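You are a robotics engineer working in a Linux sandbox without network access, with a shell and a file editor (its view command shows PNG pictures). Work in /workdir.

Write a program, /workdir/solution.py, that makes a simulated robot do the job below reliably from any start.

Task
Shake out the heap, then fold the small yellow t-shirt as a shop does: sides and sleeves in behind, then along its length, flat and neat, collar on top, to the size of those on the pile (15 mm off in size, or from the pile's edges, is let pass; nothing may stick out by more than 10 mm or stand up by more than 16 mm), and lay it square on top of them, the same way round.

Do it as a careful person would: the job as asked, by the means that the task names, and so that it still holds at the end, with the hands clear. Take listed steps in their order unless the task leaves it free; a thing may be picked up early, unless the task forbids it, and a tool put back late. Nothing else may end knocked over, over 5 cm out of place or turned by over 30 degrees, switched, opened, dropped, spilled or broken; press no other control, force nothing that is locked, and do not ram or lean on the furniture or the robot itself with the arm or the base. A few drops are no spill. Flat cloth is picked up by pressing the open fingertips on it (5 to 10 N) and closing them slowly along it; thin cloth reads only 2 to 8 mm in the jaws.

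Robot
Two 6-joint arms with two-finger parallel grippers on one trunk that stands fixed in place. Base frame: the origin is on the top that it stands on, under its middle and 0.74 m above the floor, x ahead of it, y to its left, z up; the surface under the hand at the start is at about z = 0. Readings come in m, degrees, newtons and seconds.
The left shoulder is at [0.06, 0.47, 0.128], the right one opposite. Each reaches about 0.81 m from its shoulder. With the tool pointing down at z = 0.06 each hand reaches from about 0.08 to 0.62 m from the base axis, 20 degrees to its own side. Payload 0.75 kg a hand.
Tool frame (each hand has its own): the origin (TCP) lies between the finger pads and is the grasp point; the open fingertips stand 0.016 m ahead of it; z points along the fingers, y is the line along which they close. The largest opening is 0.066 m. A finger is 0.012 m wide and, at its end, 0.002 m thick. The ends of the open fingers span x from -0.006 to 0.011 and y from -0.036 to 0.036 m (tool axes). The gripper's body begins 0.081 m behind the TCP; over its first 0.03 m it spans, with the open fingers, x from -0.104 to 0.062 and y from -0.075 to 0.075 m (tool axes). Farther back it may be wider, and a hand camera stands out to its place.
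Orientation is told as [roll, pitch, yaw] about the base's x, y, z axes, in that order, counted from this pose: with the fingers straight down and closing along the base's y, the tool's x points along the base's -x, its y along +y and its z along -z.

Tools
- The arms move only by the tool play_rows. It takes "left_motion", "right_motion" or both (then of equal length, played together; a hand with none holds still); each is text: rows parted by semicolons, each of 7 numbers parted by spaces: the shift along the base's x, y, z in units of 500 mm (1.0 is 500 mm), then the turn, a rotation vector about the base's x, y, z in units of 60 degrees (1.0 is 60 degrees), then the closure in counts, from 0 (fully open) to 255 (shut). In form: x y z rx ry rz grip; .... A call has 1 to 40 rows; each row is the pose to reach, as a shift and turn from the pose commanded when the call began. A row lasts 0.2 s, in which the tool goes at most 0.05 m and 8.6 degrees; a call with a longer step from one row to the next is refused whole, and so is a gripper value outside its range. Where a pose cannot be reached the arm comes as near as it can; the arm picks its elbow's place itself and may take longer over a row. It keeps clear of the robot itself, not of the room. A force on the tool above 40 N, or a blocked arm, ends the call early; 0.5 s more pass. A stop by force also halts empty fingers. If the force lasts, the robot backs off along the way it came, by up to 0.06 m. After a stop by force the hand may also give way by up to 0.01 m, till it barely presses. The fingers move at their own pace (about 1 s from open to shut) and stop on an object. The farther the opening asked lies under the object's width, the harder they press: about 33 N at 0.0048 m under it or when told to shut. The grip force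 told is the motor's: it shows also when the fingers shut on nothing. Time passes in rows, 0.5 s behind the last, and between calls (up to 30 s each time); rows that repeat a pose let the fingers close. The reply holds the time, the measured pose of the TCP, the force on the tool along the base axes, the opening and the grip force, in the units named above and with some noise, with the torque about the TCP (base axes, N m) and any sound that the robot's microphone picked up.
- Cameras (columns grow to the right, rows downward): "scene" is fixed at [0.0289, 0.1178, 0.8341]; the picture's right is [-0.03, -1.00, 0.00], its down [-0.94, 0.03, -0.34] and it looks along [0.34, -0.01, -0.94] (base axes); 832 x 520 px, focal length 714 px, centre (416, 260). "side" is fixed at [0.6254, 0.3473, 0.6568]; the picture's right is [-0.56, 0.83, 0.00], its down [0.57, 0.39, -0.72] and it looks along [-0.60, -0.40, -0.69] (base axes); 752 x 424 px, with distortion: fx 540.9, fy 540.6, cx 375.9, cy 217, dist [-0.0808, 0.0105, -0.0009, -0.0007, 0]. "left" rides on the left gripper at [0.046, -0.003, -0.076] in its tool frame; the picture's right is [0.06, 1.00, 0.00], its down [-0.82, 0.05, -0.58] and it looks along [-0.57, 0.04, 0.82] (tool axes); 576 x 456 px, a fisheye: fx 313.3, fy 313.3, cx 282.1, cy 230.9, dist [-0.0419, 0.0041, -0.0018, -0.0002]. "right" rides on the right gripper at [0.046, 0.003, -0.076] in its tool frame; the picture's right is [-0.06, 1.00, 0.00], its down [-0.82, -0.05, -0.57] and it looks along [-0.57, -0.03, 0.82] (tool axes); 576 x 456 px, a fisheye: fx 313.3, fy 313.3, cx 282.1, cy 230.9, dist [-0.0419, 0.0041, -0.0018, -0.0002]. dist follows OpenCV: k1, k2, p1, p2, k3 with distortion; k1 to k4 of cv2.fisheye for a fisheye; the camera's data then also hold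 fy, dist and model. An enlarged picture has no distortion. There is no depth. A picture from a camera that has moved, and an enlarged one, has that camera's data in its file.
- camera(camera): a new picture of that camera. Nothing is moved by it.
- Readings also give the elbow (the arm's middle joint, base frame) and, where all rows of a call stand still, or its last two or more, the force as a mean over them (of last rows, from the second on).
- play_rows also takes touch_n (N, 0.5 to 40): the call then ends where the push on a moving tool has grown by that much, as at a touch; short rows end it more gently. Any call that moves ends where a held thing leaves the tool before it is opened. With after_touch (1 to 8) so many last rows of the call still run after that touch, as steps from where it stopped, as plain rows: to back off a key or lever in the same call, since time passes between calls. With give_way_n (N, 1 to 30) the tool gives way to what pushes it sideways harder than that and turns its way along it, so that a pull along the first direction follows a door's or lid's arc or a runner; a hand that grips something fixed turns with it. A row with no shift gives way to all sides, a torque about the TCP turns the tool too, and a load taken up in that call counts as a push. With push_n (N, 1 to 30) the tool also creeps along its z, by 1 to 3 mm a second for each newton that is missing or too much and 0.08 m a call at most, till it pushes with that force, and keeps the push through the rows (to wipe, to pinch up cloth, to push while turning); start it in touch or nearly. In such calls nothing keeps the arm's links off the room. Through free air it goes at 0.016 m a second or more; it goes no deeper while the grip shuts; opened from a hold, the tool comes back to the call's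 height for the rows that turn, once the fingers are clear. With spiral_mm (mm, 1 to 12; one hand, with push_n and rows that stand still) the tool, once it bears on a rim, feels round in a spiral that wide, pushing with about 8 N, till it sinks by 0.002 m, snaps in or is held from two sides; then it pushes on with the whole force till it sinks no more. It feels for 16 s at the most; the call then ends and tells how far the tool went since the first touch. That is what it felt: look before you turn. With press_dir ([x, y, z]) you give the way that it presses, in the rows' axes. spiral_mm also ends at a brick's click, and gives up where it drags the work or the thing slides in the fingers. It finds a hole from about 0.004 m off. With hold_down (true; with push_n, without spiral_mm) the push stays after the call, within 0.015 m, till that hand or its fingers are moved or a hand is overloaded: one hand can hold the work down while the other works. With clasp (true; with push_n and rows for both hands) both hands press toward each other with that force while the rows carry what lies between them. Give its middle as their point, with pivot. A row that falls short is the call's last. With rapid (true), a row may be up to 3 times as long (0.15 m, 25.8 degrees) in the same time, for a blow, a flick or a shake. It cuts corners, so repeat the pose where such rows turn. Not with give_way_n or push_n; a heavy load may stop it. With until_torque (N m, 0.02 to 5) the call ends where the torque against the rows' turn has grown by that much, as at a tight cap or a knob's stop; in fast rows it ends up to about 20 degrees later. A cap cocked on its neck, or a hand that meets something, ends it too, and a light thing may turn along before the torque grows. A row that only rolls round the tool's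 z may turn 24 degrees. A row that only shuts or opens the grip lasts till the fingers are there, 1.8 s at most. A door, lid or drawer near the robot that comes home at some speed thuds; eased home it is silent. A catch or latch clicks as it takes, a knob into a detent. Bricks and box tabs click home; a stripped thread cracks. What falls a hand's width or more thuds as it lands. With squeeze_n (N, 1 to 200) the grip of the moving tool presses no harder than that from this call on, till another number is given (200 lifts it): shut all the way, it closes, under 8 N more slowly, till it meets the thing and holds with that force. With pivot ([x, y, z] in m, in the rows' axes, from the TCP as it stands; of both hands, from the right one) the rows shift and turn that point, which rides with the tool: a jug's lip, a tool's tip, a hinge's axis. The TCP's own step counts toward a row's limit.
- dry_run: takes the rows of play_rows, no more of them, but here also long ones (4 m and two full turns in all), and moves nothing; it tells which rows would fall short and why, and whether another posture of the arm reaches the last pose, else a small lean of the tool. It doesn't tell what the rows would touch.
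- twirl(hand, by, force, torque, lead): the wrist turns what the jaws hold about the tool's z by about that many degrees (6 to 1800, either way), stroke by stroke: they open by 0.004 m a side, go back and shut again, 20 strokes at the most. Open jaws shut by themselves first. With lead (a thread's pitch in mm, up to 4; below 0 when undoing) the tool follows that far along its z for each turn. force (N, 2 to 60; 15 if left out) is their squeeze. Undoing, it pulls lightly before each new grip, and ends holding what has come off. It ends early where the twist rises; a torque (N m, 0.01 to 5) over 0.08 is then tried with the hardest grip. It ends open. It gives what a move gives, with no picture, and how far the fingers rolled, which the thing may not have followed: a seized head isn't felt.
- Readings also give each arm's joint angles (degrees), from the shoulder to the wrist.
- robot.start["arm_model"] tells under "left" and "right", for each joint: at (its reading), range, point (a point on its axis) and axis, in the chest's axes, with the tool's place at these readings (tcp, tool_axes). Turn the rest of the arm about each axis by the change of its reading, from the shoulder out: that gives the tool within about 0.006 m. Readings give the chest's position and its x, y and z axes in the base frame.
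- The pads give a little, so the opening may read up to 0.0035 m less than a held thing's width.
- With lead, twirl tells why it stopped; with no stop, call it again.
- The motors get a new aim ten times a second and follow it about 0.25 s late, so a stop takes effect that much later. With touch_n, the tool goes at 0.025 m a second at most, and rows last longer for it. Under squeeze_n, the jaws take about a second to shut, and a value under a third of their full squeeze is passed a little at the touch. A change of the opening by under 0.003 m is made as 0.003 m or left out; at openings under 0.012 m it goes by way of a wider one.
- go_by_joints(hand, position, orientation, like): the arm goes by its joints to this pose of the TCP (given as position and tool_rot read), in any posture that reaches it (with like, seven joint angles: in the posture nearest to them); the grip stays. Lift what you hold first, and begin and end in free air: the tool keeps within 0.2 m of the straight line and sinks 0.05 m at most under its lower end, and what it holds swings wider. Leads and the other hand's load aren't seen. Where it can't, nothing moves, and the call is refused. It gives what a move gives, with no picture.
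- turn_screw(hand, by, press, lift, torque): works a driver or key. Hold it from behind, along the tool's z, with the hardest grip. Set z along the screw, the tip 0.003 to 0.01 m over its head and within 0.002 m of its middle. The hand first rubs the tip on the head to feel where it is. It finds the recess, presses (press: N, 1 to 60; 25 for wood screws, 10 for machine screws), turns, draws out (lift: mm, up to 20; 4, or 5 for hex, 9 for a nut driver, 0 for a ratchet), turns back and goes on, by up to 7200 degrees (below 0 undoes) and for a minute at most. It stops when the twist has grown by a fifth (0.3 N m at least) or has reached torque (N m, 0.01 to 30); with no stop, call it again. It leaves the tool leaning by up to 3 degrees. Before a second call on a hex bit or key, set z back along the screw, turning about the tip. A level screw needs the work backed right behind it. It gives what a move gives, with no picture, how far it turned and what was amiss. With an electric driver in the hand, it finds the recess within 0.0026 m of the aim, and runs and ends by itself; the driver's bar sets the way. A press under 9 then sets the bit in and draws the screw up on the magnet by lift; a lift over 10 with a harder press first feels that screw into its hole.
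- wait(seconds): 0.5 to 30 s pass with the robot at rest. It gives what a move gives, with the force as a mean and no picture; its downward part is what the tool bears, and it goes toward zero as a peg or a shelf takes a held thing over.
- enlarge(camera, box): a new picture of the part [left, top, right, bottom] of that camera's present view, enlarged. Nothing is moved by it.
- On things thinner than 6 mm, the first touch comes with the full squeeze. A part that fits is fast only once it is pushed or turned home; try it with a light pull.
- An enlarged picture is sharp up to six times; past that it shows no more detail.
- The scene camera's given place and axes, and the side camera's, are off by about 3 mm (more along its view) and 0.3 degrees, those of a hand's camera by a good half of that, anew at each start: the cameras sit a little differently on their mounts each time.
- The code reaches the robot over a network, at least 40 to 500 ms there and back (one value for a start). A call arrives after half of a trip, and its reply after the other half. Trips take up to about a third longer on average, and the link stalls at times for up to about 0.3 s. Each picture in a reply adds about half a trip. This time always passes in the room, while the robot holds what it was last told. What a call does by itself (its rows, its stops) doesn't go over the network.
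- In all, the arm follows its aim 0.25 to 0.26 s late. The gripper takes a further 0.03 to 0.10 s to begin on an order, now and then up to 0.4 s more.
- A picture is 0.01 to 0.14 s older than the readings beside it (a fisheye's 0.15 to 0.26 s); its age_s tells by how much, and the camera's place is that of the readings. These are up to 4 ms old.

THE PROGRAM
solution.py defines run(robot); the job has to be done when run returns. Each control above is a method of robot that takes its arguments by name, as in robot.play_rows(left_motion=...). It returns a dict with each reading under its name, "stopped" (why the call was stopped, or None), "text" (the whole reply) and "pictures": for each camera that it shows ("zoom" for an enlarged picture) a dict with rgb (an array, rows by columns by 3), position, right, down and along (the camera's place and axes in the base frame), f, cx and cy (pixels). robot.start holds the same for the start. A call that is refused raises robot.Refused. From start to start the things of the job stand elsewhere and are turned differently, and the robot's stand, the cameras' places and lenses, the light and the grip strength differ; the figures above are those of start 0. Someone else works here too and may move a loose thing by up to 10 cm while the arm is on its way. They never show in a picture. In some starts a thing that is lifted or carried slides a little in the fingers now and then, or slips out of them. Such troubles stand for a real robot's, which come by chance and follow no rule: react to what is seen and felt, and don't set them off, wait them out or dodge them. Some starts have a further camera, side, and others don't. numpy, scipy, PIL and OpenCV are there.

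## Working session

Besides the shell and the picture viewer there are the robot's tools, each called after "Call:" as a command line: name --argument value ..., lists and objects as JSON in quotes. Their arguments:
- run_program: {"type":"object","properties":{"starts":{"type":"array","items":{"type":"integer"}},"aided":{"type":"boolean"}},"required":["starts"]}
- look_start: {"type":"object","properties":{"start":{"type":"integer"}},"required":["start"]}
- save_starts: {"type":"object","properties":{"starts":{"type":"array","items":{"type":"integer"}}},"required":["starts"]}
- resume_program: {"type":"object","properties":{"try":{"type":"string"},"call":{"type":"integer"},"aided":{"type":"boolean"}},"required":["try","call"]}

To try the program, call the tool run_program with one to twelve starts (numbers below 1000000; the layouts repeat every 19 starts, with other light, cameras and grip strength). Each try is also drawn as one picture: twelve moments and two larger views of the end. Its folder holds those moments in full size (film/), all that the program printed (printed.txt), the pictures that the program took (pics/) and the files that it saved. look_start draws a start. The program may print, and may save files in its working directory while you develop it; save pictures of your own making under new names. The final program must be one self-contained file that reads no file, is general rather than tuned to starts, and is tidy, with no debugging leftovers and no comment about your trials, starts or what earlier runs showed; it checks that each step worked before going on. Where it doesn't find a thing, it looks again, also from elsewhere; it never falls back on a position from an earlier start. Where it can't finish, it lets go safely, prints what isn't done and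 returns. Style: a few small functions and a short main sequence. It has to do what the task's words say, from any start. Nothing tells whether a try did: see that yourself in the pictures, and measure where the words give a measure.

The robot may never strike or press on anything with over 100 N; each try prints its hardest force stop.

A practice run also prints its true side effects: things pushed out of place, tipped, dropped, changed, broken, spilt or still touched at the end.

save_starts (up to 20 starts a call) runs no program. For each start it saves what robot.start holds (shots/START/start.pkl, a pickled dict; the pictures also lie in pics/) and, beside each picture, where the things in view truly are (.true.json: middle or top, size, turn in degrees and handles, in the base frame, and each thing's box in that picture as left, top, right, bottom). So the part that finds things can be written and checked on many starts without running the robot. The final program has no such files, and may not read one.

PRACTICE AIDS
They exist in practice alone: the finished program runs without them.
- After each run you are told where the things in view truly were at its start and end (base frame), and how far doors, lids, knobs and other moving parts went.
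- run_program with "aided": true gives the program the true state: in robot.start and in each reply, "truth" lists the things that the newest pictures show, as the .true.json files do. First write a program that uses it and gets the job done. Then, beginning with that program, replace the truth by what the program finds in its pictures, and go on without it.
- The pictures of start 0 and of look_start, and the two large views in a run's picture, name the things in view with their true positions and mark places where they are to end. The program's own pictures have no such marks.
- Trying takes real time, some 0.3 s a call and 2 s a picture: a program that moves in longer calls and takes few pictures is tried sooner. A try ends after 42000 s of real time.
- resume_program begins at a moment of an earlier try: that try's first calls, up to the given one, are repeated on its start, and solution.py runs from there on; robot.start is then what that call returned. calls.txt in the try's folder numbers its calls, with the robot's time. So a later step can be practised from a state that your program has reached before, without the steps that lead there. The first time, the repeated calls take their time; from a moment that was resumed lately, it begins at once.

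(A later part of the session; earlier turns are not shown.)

```bash
cd /workdir; cat dev/dbg.py; cat dev/v5.py; cat dev/q18.py; cat dev/k2.py; cat dev/fake.py
```

```text
# ================================================================ DEBUG
import builtins, os, time, traceback
T0 = time.time()
try: START = int(os.getcwd().split('start')[-1].split('_')[0])
except ValueError: START = int(os.environ.get('START', 0))
def print(*a):
    with open('log.txt', 'a') as f: builtins.print(*a, file=f)
def note(*a):
    print('  ', *[x if isinstance(x, str) else str(np.round(x, 3).tolist()).replace(', ', ',') for x in a])
TRUTH = {}
class Spy:
    def __init__(s, robot):
        s.r, s.start, s.Refused, s.arms, s.n, s.shots, s.last = robot, robot.start, robot.Refused, None, 0, 0, None
        s.note(s.start)
        if 'arm_model' not in s.start or 'left_position' not in s.start:
            s.start = dict(robot.wait(seconds=0.5), arm_model={h: {'point': [0, [0.06, 0.47 * SIDE[h], 0]]} for h in HANDS})
            s.start['pictures'] = {c: robot.camera(camera=c)['pictures'][c] for c in ('scene', 'side')}
    def note(s, r):
        for t in r.get('truth') or []:
            if 'yellow t-shirt' in t['name']: TRUTH['shirt'] = t
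            if 'folded green' in t['name']: TRUTH['pile'] = t
            if 'folded orange' in t['name']: TRUTH['under'] = t
    def __getattr__(s, name):
        def call(**k):
            r = s.last = getattr(s.r, name)(**k); s.n += 1; s.note(r)
            if name in ('play_rows', 'go_by_joints'):
                tag = '/'.join(f.name for f in traceback.extract_stack()[-5:-1] if f.name not in ('play', 'move', 'run', 'main', 'carry', '<module>', '_run_code'))
                hs = [h for h in HANDS if h + '_motion' in k or k.get('hand') == h]
                extra = [l for l in r['text'].split('\n') if not l.startswith(('left_', 'right_', 'chest', 'time_s', 'stops so far', 'hardest press')) and 'joints allow' not in l]
                print(f"#{s.n} {r['time_s']:.1f}s/{time.time()-T0:.0f} {tag}", *[f"| {h[0]} {np.round(s.arms.spot[h][:3] * 1000).astype(int).tolist()} e{np.round(1000 * (r[h + '_position'] - s.arms.pose[h][0])).astype(int).tolist()} F{np.round(r[h + '_ft_force']).astype(int).tolist()} w{r[h + '_grip_width'] * 1000:.1f}".replace(', ', ',') for h in hs], *(['!!'] if any(extra) else []), *extra)
            return r
        return call
_see = see
def see(arms, colour, z, cameras=('side', 'scene')):
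    camera = cameras[-1]
    try:
        P = None
        P = _see(arms, colour, z, cameras)
        return P
    finally:
        s = arms.robot; im = plan_view(s.last['pictures'][camera], z)[:, :, ::-1].copy(); t = TRUTH.get('shirt')
        if t and colour is yellow:
            note('truth', t['own_corners'], 'neck', t['neck'], 'open', t['lies_open'], 'top', t['top_z'])
            for p, col in zip(t['own_corners'] + [t['neck']], [(0, 0, 255), (255, 0, 255), (255, 0, 0), (255, 255, 0), (0, 255, 0)]):
                cv2.circle(im, tuple(int(v) for v in to_map(p[:2])), 7, col, 2)
        if z > 0.02 and 'pile' in TRUTH:
            p = np.array([*TRUTH['pile']['centre'][:2], TRUTH['pile']['yaw'] + 90])
            note('truepile', p, 'under', within(p, TRUTH['under']['centre'][:2]) if 'under' in TRUTH else '', *(['BOX', within(p, np.array(t['corners'])[:, :2]), 'top', t['top_z']] if colour is yellow and t else []))
        if P is not None:
            for p in P.outline[::12]: cv2.circle(im, tuple(int(v) for v in to_map(p)), 1, (255, 255, 255), -1)
        x0 = 0 if P is not None and P.middle[1] > 0.27 else 260
        im = im[30:630, x0:x0 + 620].copy(); cv2.putText(im, f'{s.n} ' + traceback.extract_stack()[-2].name, (5, 590), 0, 1.3, (0, 0, 255), 3)
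        print(f'   top{s.shots:02d} (call {s.n})')
        cv2.imwrite(f'top{s.shots:02d}.jpg', im); s.shots += 1
def snap(arms, *cams):
    for c in cams:
        try:
            if c == 'side':
                p = np.mean([arms.spot[h][:3] for h in HANDS if arms.gap[h] == 0] or [[0.31, 0.2, 0.1]], 0) * [1, 1, 0.55]
                if 'side' not in TRUTH: TRUTH['side'] = arms.robot.camera(camera=c)['pictures'][c]
                size = np.array(TRUTH['side']['rgb'].shape[1::-1])
                uv = np.clip(project(TRUTH['side'], p), [150, 94], size - [150, 94])
                r = arms.robot.enlarge(camera=c, box=[int(v) for v in (*(uv - [150, 94]), *(uv + [150, 94]))])['pictures']['zoom']
            else:
                r = arms.robot.camera(camera=c)['pictures'][c]
            cv2.imwrite(f'snap{arms.robot.n:03d}.jpg', r['rgb'][:, :, ::-1])
        except (arms.robot.Refused, KeyError): pass
def true_face_up(frame):
    c = np.array(TRUTH['shirt']['own_corners'])[:, :2]
    return within(frame, c[3])[1] > within(frame, c[2])[1]
def touch_pictures(arms, spots):
    if traceback.extract_stack()[-3].name in ('lift_hem', 'fold_side', 'fold_onto'):
        for h in spots: arms.robot.camera(camera=h)
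        note('touch', traceback.extract_stack()[-3].name, arms.robot.n)
def profile(patch, frame, aheads):
    q = within(frame, patch.outline); t = TRUTH.get('shirt')
    edges = [[f(q[abs(q[:, 0] - a) < 0.004, 1], initial=0) for f in (np.max, np.min)] for a in aheads]
    note('profile', edges, *(['neck', within(frame, t['neck'][:2]), 'own', within(frame, np.array(t['own_corners'])[:, :2])] if t else []))
def zoom(arms, c, p, w, name):
    cam = arms.robot.start['pictures'][c]; size = np.array(cam['rgb'].shape[1::-1])
    half = np.minimum(w / 2 * cam['f'] / dist(p, cam['position']), size[0] / 2) * size / size[0]
    uv = np.clip(project(cam, p), half, size - half)
    r = arms.robot.enlarge(camera=c, box=[int(v) for v in (*(uv - half), *(uv + half))])['pictures']['zoom']
    cv2.imwrite(f'{name}_{c}{arms.robot.n:03d}.jpg', r['rgb'][:, :, ::-1])
def inspect(arms, pile):
    packet = see(arms, yellow, 0.052)
    q = within(pile, packet.outline)
    note('packet', *bounds(packet, 0), q.min(0), q.max(0)); profile(packet, pile, (0.06, 0, -0.07))
    for c in 'scene', 'side': zoom(arms, c, [*pile[:2], 0.05], 0.42, 'pack')

STARTS = [1900, 1983, 2003, 2043, 2064, 2106, 2127, 1941, 1961, 521, 2023, 2084]
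V = STARTS.index(START) if START in STARTS else 0
ROUNDS, LIMIT, HEM_OK = 14, 130, 0.4
NARROW, PEEL, DRAG = V % 2, V // 2 % 2, (V // 4 + V + V // 2) % 2
FOLD = (0.072, 0.07) if NARROW else (0.077, 0.075)
END = 0.02 * DRAG
def front_up(arms, frame):
    zoom(arms, 'scene', [*placed(frame, (-0.03, 0)), 0], 0.24, 'face')
    note('FACE', str(true_face_up(frame)), frame)
    return True
def stereo(arms, pile):
    for b in -0.035, 0.035:
        w = spot(placed(pile, (-0.1, b)), 0.19, pile[2])
        arms.move({'left': [raised(arms.spot['left'], 0.2), w, w, w]}, gap=JAWS)
        arms.robot.camera(camera='left'); note('stereo', arms.robot.n, pile)
    park(arms, ['left'])
def main(arms):
    for h in HANDS:
        arms.jump(h, PARK[h])
    note('VARIANT narrow peel drag', [NARROW, PEEL, DRAG])
    strip = fold_sides(arms, *shake_out(arms))
    home = find_pile(arms, green, 0.03)
    pile = draw_pile(arms, home, np.array([0.31, strip[1] + 0.178, 0]))
    fold_onto(arms, see(arms, yellow, 0.008), pile)
    inspect(arms, pile); stereo(arms, pile)
    pat_packet(arms, pile)
    inspect(arms, pile); stereo(arms, pile)
    square_up(arms, pile, 0.07)
    inspect(arms, pile)
    pat_packet(arms, pile, (0.035,))
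    inspect(arms, pile); stereo(arms, pile)
    return_pile(arms, pile, home)
    inspect(arms, np.array([*TRUTH['pile']['centre'][:2], TRUTH['pile']['yaw'] + 90]))
def run(robot):
    robot = Spy(robot)
    arms = robot.arms = Arms(robot)
    try:
        main(arms)
    except Mishap as e:
        note('MISHAP', str(e))
import sys,pickle,glob,re,json; sys.path.insert(0,'/workdir')
import numpy as np, cv2, solution as S
from scipy import ndimage
from mont import mont
def samples():
    for d in sorted(glob.glob('/workdir/runs/01[5-8]_start*')):
        s=int(d.split('start')[1]); L=open(d+'/log.txt').read(); F=re.findall(r'FACE (\w+) (\[.*\])',L)
        if not F: continue
        cam=pickle.load(open(f'/workdir/shots/{s}/start.pkl','rb'))['pictures']['scene']; size=np.array([832,520])
        for f,(t,fr) in zip(sorted(glob.glob(d+'/face_scene*.jpg')),F):
            fr=np.array(json.loads(fr)); p=[*S.placed(fr,(-0.03,0)),0]
            half=np.minimum(.12*cam['f']/S.dist(p,cam['position']),416)*size/832; uv=np.clip(S.project(cam,p),half,size-half)
            b=np.array([int(v) for v in (*(uv-half),*(uv+half))]); k=832/(b[2]-b[0]); c=(b[:2]+b[2:])/2
            z=dict(cam,rgb=cv2.imread(f)[:,:,::-1].copy(),f=cam['f']*k,cx=416+(cam['cx']-c[0])*k,cy=260+(cam['cy']-c[1])*k)
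            yield d[14:17]+' '+str(s),t=='True',fr,z
def neckline(picture, frame):
    step=0.0005
    grid=S.placed(frame,np.dstack(np.meshgrid(np.arange(0,-0.1,-step),np.arange(0.07,-0.07,-step),indexing='ij')))
    plan=S.plan_view(picture,0.005,grid); shade=np.log(plan[...,1]+10.0)
    dark=ndimage.gaussian_filter(shade,(1.3,3),order=(2,0))
    dark/=np.median(abs(dark[90:]))+1e-9
    across=np.linspace(-0.026,0.026,27); best=(0,)
    for depth in np.arange(0.042,0.08,0.0005):
      for mid in np.arange(-0.016,0.0161,0.002):
        for r in (0.035,0.042,0.05,0.06):
            v=ndimage.map_coordinates(dark,[(depth-across**2/(2*r))/step,(0.07-mid-across)/step],order=1)
            best=max(best,(np.percentile(v,30),depth,mid,r))
    return best,plan,dark
if __name__=='__main__':
    ims=[]
    for n,t,fr,z in sorted(samples(),key=lambda x:x[1]):
        b,plan,dark=neckline(z,fr); print(n,t,np.round(b,3).tolist())
        ims.append(np.vstack([plan[:,:,::-1],cv2.cvtColor(np.clip(128-dark*15,0,255).astype('u1'),8)]))
    mont(ims[:20],'m.png',10,160,228)
from fake import *
H=[[0.339,0.412,-35],[0.398,0.424,26],[0.3,0.453,-12],[0.417,0.479,1],[0.416,0.441,-32],[0.434,0.466,-24],[0.347,0.374,23],[0.396,0.43,30]]
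A=setup(2)
for v in (0,1):
    S.PEEL=v; S.END=.02*v
    f=np.array([.65,.06,2]); S.lift_hem(A,f,{'left':np.array((-.367,.127)),'right':np.array((-.367,-.127))},.38)
    g=np.array([.515,-.0,0]); st=np.array([.32,.008,0])
    S.fold_side(A,flat(S.FLAT),S.FLAT,g,-1); S.fold_side(A,flat(g),g,g,1)
    S.pat(A,S.pair(.055,24,24),st,[(a,0) for a in (.12,.035,-.05,-.135)],.002,.043)
    p=np.array([.315,.2,3*(2*v-1)])
    S.fold_onto(A,rect(st,-.195,.195,.075),p); S.stereo(A,p); S.pat_packet(A,p); S.square_up(A,p,.07)
def fp(a,c,z,f,g):
    a.move({'left':[S.raised(a.spot['left'],.2),S.spot((0.13, 0.17), 0.2, -70)]}); return g
S.find_pile=fp
for h in H: S.return_pile(A,np.array([.315,.19,0]),np.array(h))
print(''.join(l for l in open('log.txt') if '!!' in l or 'return [' in l), A.reading['time_s'])
"""Kinematic stand-in: checks row limits; prints lean, roll and hand gaps."""
import sys,pickle,os,builtins
sys.path.insert(0,'/workdir')
import numpy as np
from scipy.spatial.transform import Rotation as Rot
import solution as S
class Fake:
    class Refused(Exception): pass
    def __init__(s,i):
        s.start=pickle.load(open(f'/workdir/shots/{i}/start.pkl','rb')); s.st={k:v for k,v in s.start.items() if k!='pictures'}; s.st['text']=''
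    def get(s,h): return np.array(s.st[h+'_position']),Rot.from_euler('xyz',s.st[h+'_tool_rot'],degrees=True)
    def put(s,h,p,r): s.st[h+'_position']=list(p); s.st[h+'_tool_rot']=list(r.as_euler('xyz',degrees=True))
    def go_by_joints(s,hand,position,orientation,**k):
        s.put(hand,position,Rot.from_euler('xyz',orientation,degrees=True)); return dict(s.st)
    def wait(s,seconds): return dict(s.st)
    def play_rows(s,rapid=False,**k):
        notes={}
        for h in S.HANDS:
            if h+'_motion' not in k: continue
            p0,r0=pp,pr=s.get(h); rows=k[h+'_motion'].split(';'); assert len(rows)<=40
            sh=np.array([.06,.47*S.SIDE[h],.128])
            for row in rows:
                v=np.array(row.split(),float); p=p0+v[:3]*.5; r=Rot.from_rotvec(v[3:6]*60,degrees=True)*r0
                m=3 if rapid else 1
                assert np.linalg.norm(p-pp)<=.05*m and np.degrees((r*pr.inv()).magnitude())<=8.6*m and 0<=v[6]<=255
                body=p+r.apply([[x,y,.081] for x in(.104,-.062) for y in(-.075,.075)])
                if body[:,2].min()<0.0: notes[h+' body z']=round(body[:,2].min(),3)
                if np.linalg.norm(p-sh)>.76: notes[h+' far']=round(np.linalg.norm(p-sh),3)
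                z=r.apply([0,0,-1]); yaw=(S.tilted(S.unit(z[:2])*np.degrees(np.arccos(min(1,-z[2])))).inv()*r).as_rotvec(degrees=True)[2]
                rel=S.near_angle(yaw-S.heading(p-sh),0)
                wr=p+r.apply([0,0,.2])-sh
                if np.hypot(*wr[:2])<.165: notes[h+' wrist']=round(np.hypot(*wr[:2]),3)
                if abs(rel)>135: notes[h+' roll']=round(rel)
                pp,pr=p,r
            s.put(h,p,r); s.st[h+'_grip_width']=max(.003,.066*(1-v[6]/255))
        s.st['time_s']+=.2*len(rows)+.7
        return dict(s.st,text=str(notes) if notes else '')
    def enlarge(s,camera,box): return {'pictures':{'zoom':s.start['pictures'][camera]}}
    def camera(s,camera): return {'pictures':{camera:s.start['pictures'][camera]}}
def setup(i=6):
    os.makedirs('/tmp/fk',exist_ok=True); os.chdir('/tmp/fk'); open('log.txt','w')
    r=S.Spy(Fake(i)); A=r.arms=S.Arms(r)
    for h in S.HANDS: A.jump(h,S.PARK[h])
    return A
def poly(pts):
    import cv2
    m=np.zeros(S.GRID.shape[:2],'u1'); cv2.fillPoly(m,[S.to_map(pts).astype('i4')],1); return S.Patch(m>0)
def flat(frame):
    h=S.SHIRT.points[:len(S.SHIRT.points)//2]; return poly(S.placed(frame,np.vstack([h,h[::-1]*[1,-1]])))
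def rect(frame,a0,a1,w=.09): return poly(S.placed(frame,[(a0,w),(a1,w),(a1,-w),(a0,-w)]))
```

```bash
cd /workdir; for s in 521 2023 1941 1961 2084; do echo == $s; grep -E "fit |MISHAP|rope|FACE" runs/018_start$s/log.txt | cut -c1-170; done; cd dev; cat q14.py; python3 q14.py 018 | cut -c1-220
```

```text
== 521
   fit [0.345,0.198,83.917] [1.0,0.278,0.0,0.0,0.0] [0.613,0.048,0.795] [0.5,0.208] 0.027
   rope 0.386
   fit [0.671,0.067,-8.404] [0.0,0.0,0.433,0.833,0.958] [0.672,0.069,-7.883] [0.964,0.958] 0.081
   fit [0.516,0.039,-0.773] [0.0,0.5,0.4,0.889,0.958] [0.516,0.038,-0.859] [0.964,0.958] 0.107
   fit [0.51,0.083,6.482] [0.853,0.889,0.5,0.556,0.458] [0.524,0.043,-4.588] [0.607,0.667] 0.105
   rope 0.391
   fit [0.636,-0.133,-53.993] [0.0,0.0,0.033,0.5,0.917] [0.703,0.174,31.308] [0.536,0.833] 0.066
   MISHAP the shirt would not lie flat
== 2023
   fit [0.445,0.093,-12.494] [0.971,0.222,0.0,0.0,0.0] [0.634,0.171,28.761] [0.464,0.25] 0.028
   rope 0.198
   rope 0.359
   fit [0.399,0.228,130.772] [1.0,0.611,0.5,0.5,0.0] [0.703,0.009,-19.815] [0.429,0.75] 0.067
   MISHAP the fingers caught no cloth
   fit [0.395,0.228,131.057] [1.0,0.722,0.5,0.5,0.0] [0.698,-0.002,-21.935] [0.464,0.708] 0.068
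   MISHAP the fingers caught no cloth
   fit [0.395,0.228,130.858] [1.0,0.667,0.5,0.5,0.0] [0.698,-0.001,-21.791] [0.5,0.708] 0.068
   MISHAP the shirt would not lie flat
== 1941
   fit [0.328,0.044,-102.387] [0.941,0.333,0.0,0.0,0.0] [0.614,0.214,5.846] [0.214,0.417] 0.028
   rope 0.372
   fit [0.343,0.134,150.801] [1.0,1.0,0.933,0.167,0.0] [0.707,0.013,-3.353] [0.464,0.75] 0.077
   fit [0.629,0.06,0.338] [0.0,0.0,0.467,1.0,1.0] [0.629,0.061,0.768] [1.0,1.0] 0.092
   fit [0.521,0.057,3.386] [1.0,1.0,0.167,1.0,0.333] [0.509,0.048,2.008] [1.0,1.0] 0.118
   fit [0.518,0.047,1.901] [1.0,1.0,0.2,1.0,0.792] [0.512,0.038,0.422] [1.0,1.0] 0.117
   FACE True [0.518,0.047,1.901]
== 1961
   fit [0.379,0.163,51.372] [0.912,0.278,0.0,0.0,0.0] [0.626,0.191,6.885] [0.464,0.542] 0.029
   rope 0.426
   fit [0.306,0.165,142.874] [1.0,1.0,0.767,0.389,0.083] [0.65,0.024,-6.252] [0.5,0.75] 0.08
   fit [0.642,0.066,1.167] [0.0,0.0,0.5,1.0,0.958] [0.642,0.062,0.571] [1.0,1.0] 0.09
   fit [0.521,0.031,-1.366] [1.0,1.0,0.367,1.0,0.958] [0.513,0.028,-1.761] [1.0,1.0] 0.117
   FACE True [0.521,0.031,-1.366]
== 2084
   fit [0.308,0.191,113.072] [1.0,0.278,0.0,0.0,0.0] [0.626,0.19,28.711] [0.5,0.167] 0.028
   rope 0.329
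   rope 0.379
   fit [0.352,-0.037,-146.565] [1.0,1.0,0.667,0.417,0.0] [0.707,0.093,4.691] [0.464,0.667] 0.077
   fit [0.648,0.06,0.757] [0.0,0.0,0.533,1.0,1.0] [0.648,0.062,1.061] [1.0,1.0] 0.086
   fit [0.52,0.047,0.162] [1.0,1.0,0.133,0.972,0.958] [0.515,0.053,1.295] [1.0,0.958] 0.114
   FACE False [0.52,0.047,0.162]
import sys,glob,re,json,numpy as np
num=lambda d:int(d.split('start')[1].split('_')[0])
def arrs(l): return [np.array(json.loads(x)) for x in re.findall(r'\[[-\d.,\[\]e]+\]',l)]
r=lambda v:str(np.round(np.array(v)*1000).astype(int).tolist()).replace(', ',',')
for d in sorted(glob.glob(f'runs/{sys.argv[1]}_start*'),key=num):
    L=open(d+'/log.txt').read().split('\n')
    print('==',num(d),[l for l in L if 'VARIANT' in l][0].split()[-1],[l[:60] for l in L if 'MISHAP' in l])
    for i,l in enumerate(L):
        if l.startswith('   strip1'):
            p=arrs(L[i+1]); print('  strip',r(arrs(l)[1]),'w',r(p[0][:,0]-p[0][:,1]),'neck',r(p[1][1]),'own',r(p[2][:,1]))
        if l.startswith('   packet'):
            a=arrs(l);p=arrs(L[i+1]); tp=[x for x in L[:i] if x.startswith('   truepile')][-1]
            print('  pack',r(a[1]),'lo',r(a[2]),'hi',r(a[3]),'w',r(p[0][:,0]-p[0][:,1]),'neck',r(p[1]),'hem',r(p[2][:2]),'top',tp.split()[-1])
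```

```bash
cd /workdir/dev; cat tops.py; cat mont.py; python3 tops.py 018 240 'top0*' 521 2023 1941 2>&1 | tail -3
```

```text
import sys,glob,cv2,numpy as np
from mont import mont
# usage: RUN W [glob] [starts,comma]   one row per start
run=sys.argv[1]; w=int(sys.argv[2]); pat=sys.argv[3] if len(sys.argv)>3 else 'top*.jpg'
num=lambda d:int(d.split('start')[1].split('_')[0])
ds=sorted(glob.glob(f'runs/{run}_start*'),key=num)
if len(sys.argv)>4: ds=[d for d in ds if str(num(d)) in sys.argv[4].split(',')]
fs=[f for f in (sorted(glob.glob(d+'/'+pat)) for d in ds) if f]
n=max(map(len,fs))
im=cv2.imread(fs[0][0]); h=int(w*im.shape[0]/im.shape[1])
blank=np.zeros((h,w,3),'u1')
mont([f[i] if i<len(f) else blank for f in fs for i in range(n)],'/workdir/dev/m.png',n,w,h)
import sys,cv2,numpy as np
def mont(files,out,cols=2,w=832,h=None):
    ims=[]
    for f in files:
        im=cv2.imread(f) if isinstance(f,str) else f
        hh=h or int(w*520/832)
        s=min(w/im.shape[1],hh/im.shape[0])
        im=cv2.resize(im,(int(im.shape[1]*s),int(im.shape[0]*s)),interpolation=cv2.INTER_AREA if s<1 else cv2.INTER_CUBIC)
        c=np.zeros((hh,w,3),np.uint8); c[:im.shape[0],:im.shape[1]]=im
        if isinstance(f,str): cv2.putText(c,f.replace('runs/','').replace('/pics','').replace('.png','').replace('.jpg','').replace('start','s'),(3,13),0,0.45,(0,255,0),1)
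        ims.append(c)
    while len(ims)%cols: ims.append(ims[0]*0)
    cv2.imwrite(out,np.vstack([np.hstack(ims[i:i+cols]) for i in range(0,len(ims),cols)]))
if __name__=='__main__':
    wh=sys.argv[2].split('x')
    mont(sys.argv[3:],'/workdir/dev/m.png',int(sys.argv[1]),int(wh[0]),int(wh[1]) if len(wh)>1 else None)
  File "/workdir/dev/tops.py", line 9, in <module>
    n=max(map(len,fs))
ValueError: max() iterable argument is empty
```

```bash
cd /workdir; python3 dev/q14.py 018 | awk '/^==/{n=0} /pack/{n++; if(n!=2) next} {print}' | cut -c1-200; python3 dev/tops.py 018 280 'top0[0-6]*' 521,2023,1941; grep -h truepile runs/018_start1900/log.txt | cut -c1-260
```

```text
== 521 [1,0,1] ['   MISHAP the shirt would not lie flat']
== 1900 [0,0,0] []
  strip [395,164] w [163,157,158,158] neck -19 own [-4,24,-18,48]
  pack [211,212] lo [-108,-103] hi [103,111] w [208,201,161] neck [80,-35] hem [[86,-46],[63,94]] top 0.074
== 1941 [1,1,1] []
  strip [383,164] w [163,157,157,156] neck 2 own [15,-11,43,-38]
  pack [207,191] lo [-109,-91] hi [101,100] w [186,178,162] neck [86,4] hem [[70,50],[83,-30]] top 0.071
== 1961 [0,0,0] []
  strip [389,164] w [159,152,154,157] neck -9 own [37,-28,38,-46]
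  pack [203,183] lo [-111,-90] hi [96,94] w [182,177,156] neck [82,-11] hem [[67,58],[63,-23]] top 0.073
== 1983 [1,0,1] []
  strip [388,156] w [150,145,152,150] neck -9 own [20,-22,40,-30]
  pack [199,174] lo [-110,-88] hi [89,86] w [170,170,152] neck [81,-22] hem [[68,21],[72,-21]] top 0.074
== 2003 [0,1,1] []
  strip [385,166] w [162,156,162,166] neck 15 own [25,-20,22,31]
  pack [211,213] lo [-112,-94] hi [100,118] w [211,192,164] neck [92,-7] hem [[52,112],[69,-27]] top 0.074
== 2023 [0,1,1] ['   MISHAP the fingers caught no cloth', '   MISHAP the fingers caught no cloth', '   MISHAP the shirt would not lie flat']
== 2043 [1,1,0] []
  strip [383,154] w [152,145,148,149] neck 14 own [-9,-18,47,-32]
  pack [208,191] lo [-110,-91] hi [98,100] w [186,173,152] neck [86,21] hem [[77,39],[72,-45]] top 0.07
== 2064 [0,0,1] []
  strip [390,161] w [153,151,156,160] neck -26 own [25,-6,64,-20]
  pack [213,196] lo [-116,-98] hi [98,97] w [195,187,165] neck [90,-21] hem [[24,59],[77,-50]] top 0.077
== 2084 [1,1,0] []
  strip [387,150] w [147,144,150,148] neck 5 own [-11,1,-34,32]
  pack [204,169] lo [-103,-77] hi [108,99] w [162,166,151] neck [77,26] hem [[75,-7],[73,64]] top 0.074
== 2106 [1,0,0] []
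  strip [382,151] w [138,137,140,147] neck 3 own [14,-11,-28,-31]
  pack [202,177] lo [-100,-82] hi [107,96] w [172,167,143] neck [90,3] hem [[86,67],[96,-51]] top 0.072
== 2127 [0,1,0] []
  strip [382,158] w [155,149,151,155] neck -4 own [25,-10,-35,-29]
  pack [206,181] lo [-115,-88] hi [91,93] w [178,172,158] neck [84,-2] hem [[59,43],[63,-38]] top 0.077
   truepile [0.339,0.412,-35.0] under [-0.001,0.004]
   truepile [0.317,0.187,-1.0] under [0.005,0.005]
   truepile [0.317,0.187,-1.0] under [0.005,0.005] BOX [[-0.091,-0.072],[0.096,-0.085],[0.058,0.106],[-0.082,0.08]] top 0.087
   truepile [0.317,0.187,-1.0] under [0.005,0.005] BOX [[-0.101,-0.068],[0.073,-0.102],[0.058,0.106],[-0.098,0.067]] top 0.074
   truepile [0.317,0.206,5.0] under [0.009,-0.004] BOX [[-0.093,0.068],[-0.1,-0.068],[0.095,-0.086],[0.066,0.089]] top 0.082
   truepile [0.317,0.206,5.0] under [0.009,-0.004] BOX [[-0.094,0.067],[-0.099,-0.069],[0.095,-0.088],[0.063,0.096]] top 0.078
   truepile [0.357,0.422,-14.0] under [0.004,-0.005] BOX [[-0.1,-0.068],[0.094,-0.087],[0.062,0.097],[-0.095,0.068]] top 0.078
   truepile [0.357,0.422,-14.0] under [0.004,-0.005] BOX [[-0.1,-0.068],[0.094,-0.087],[0.062,0.097],[-0.095,0.068]] top 0.078
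```

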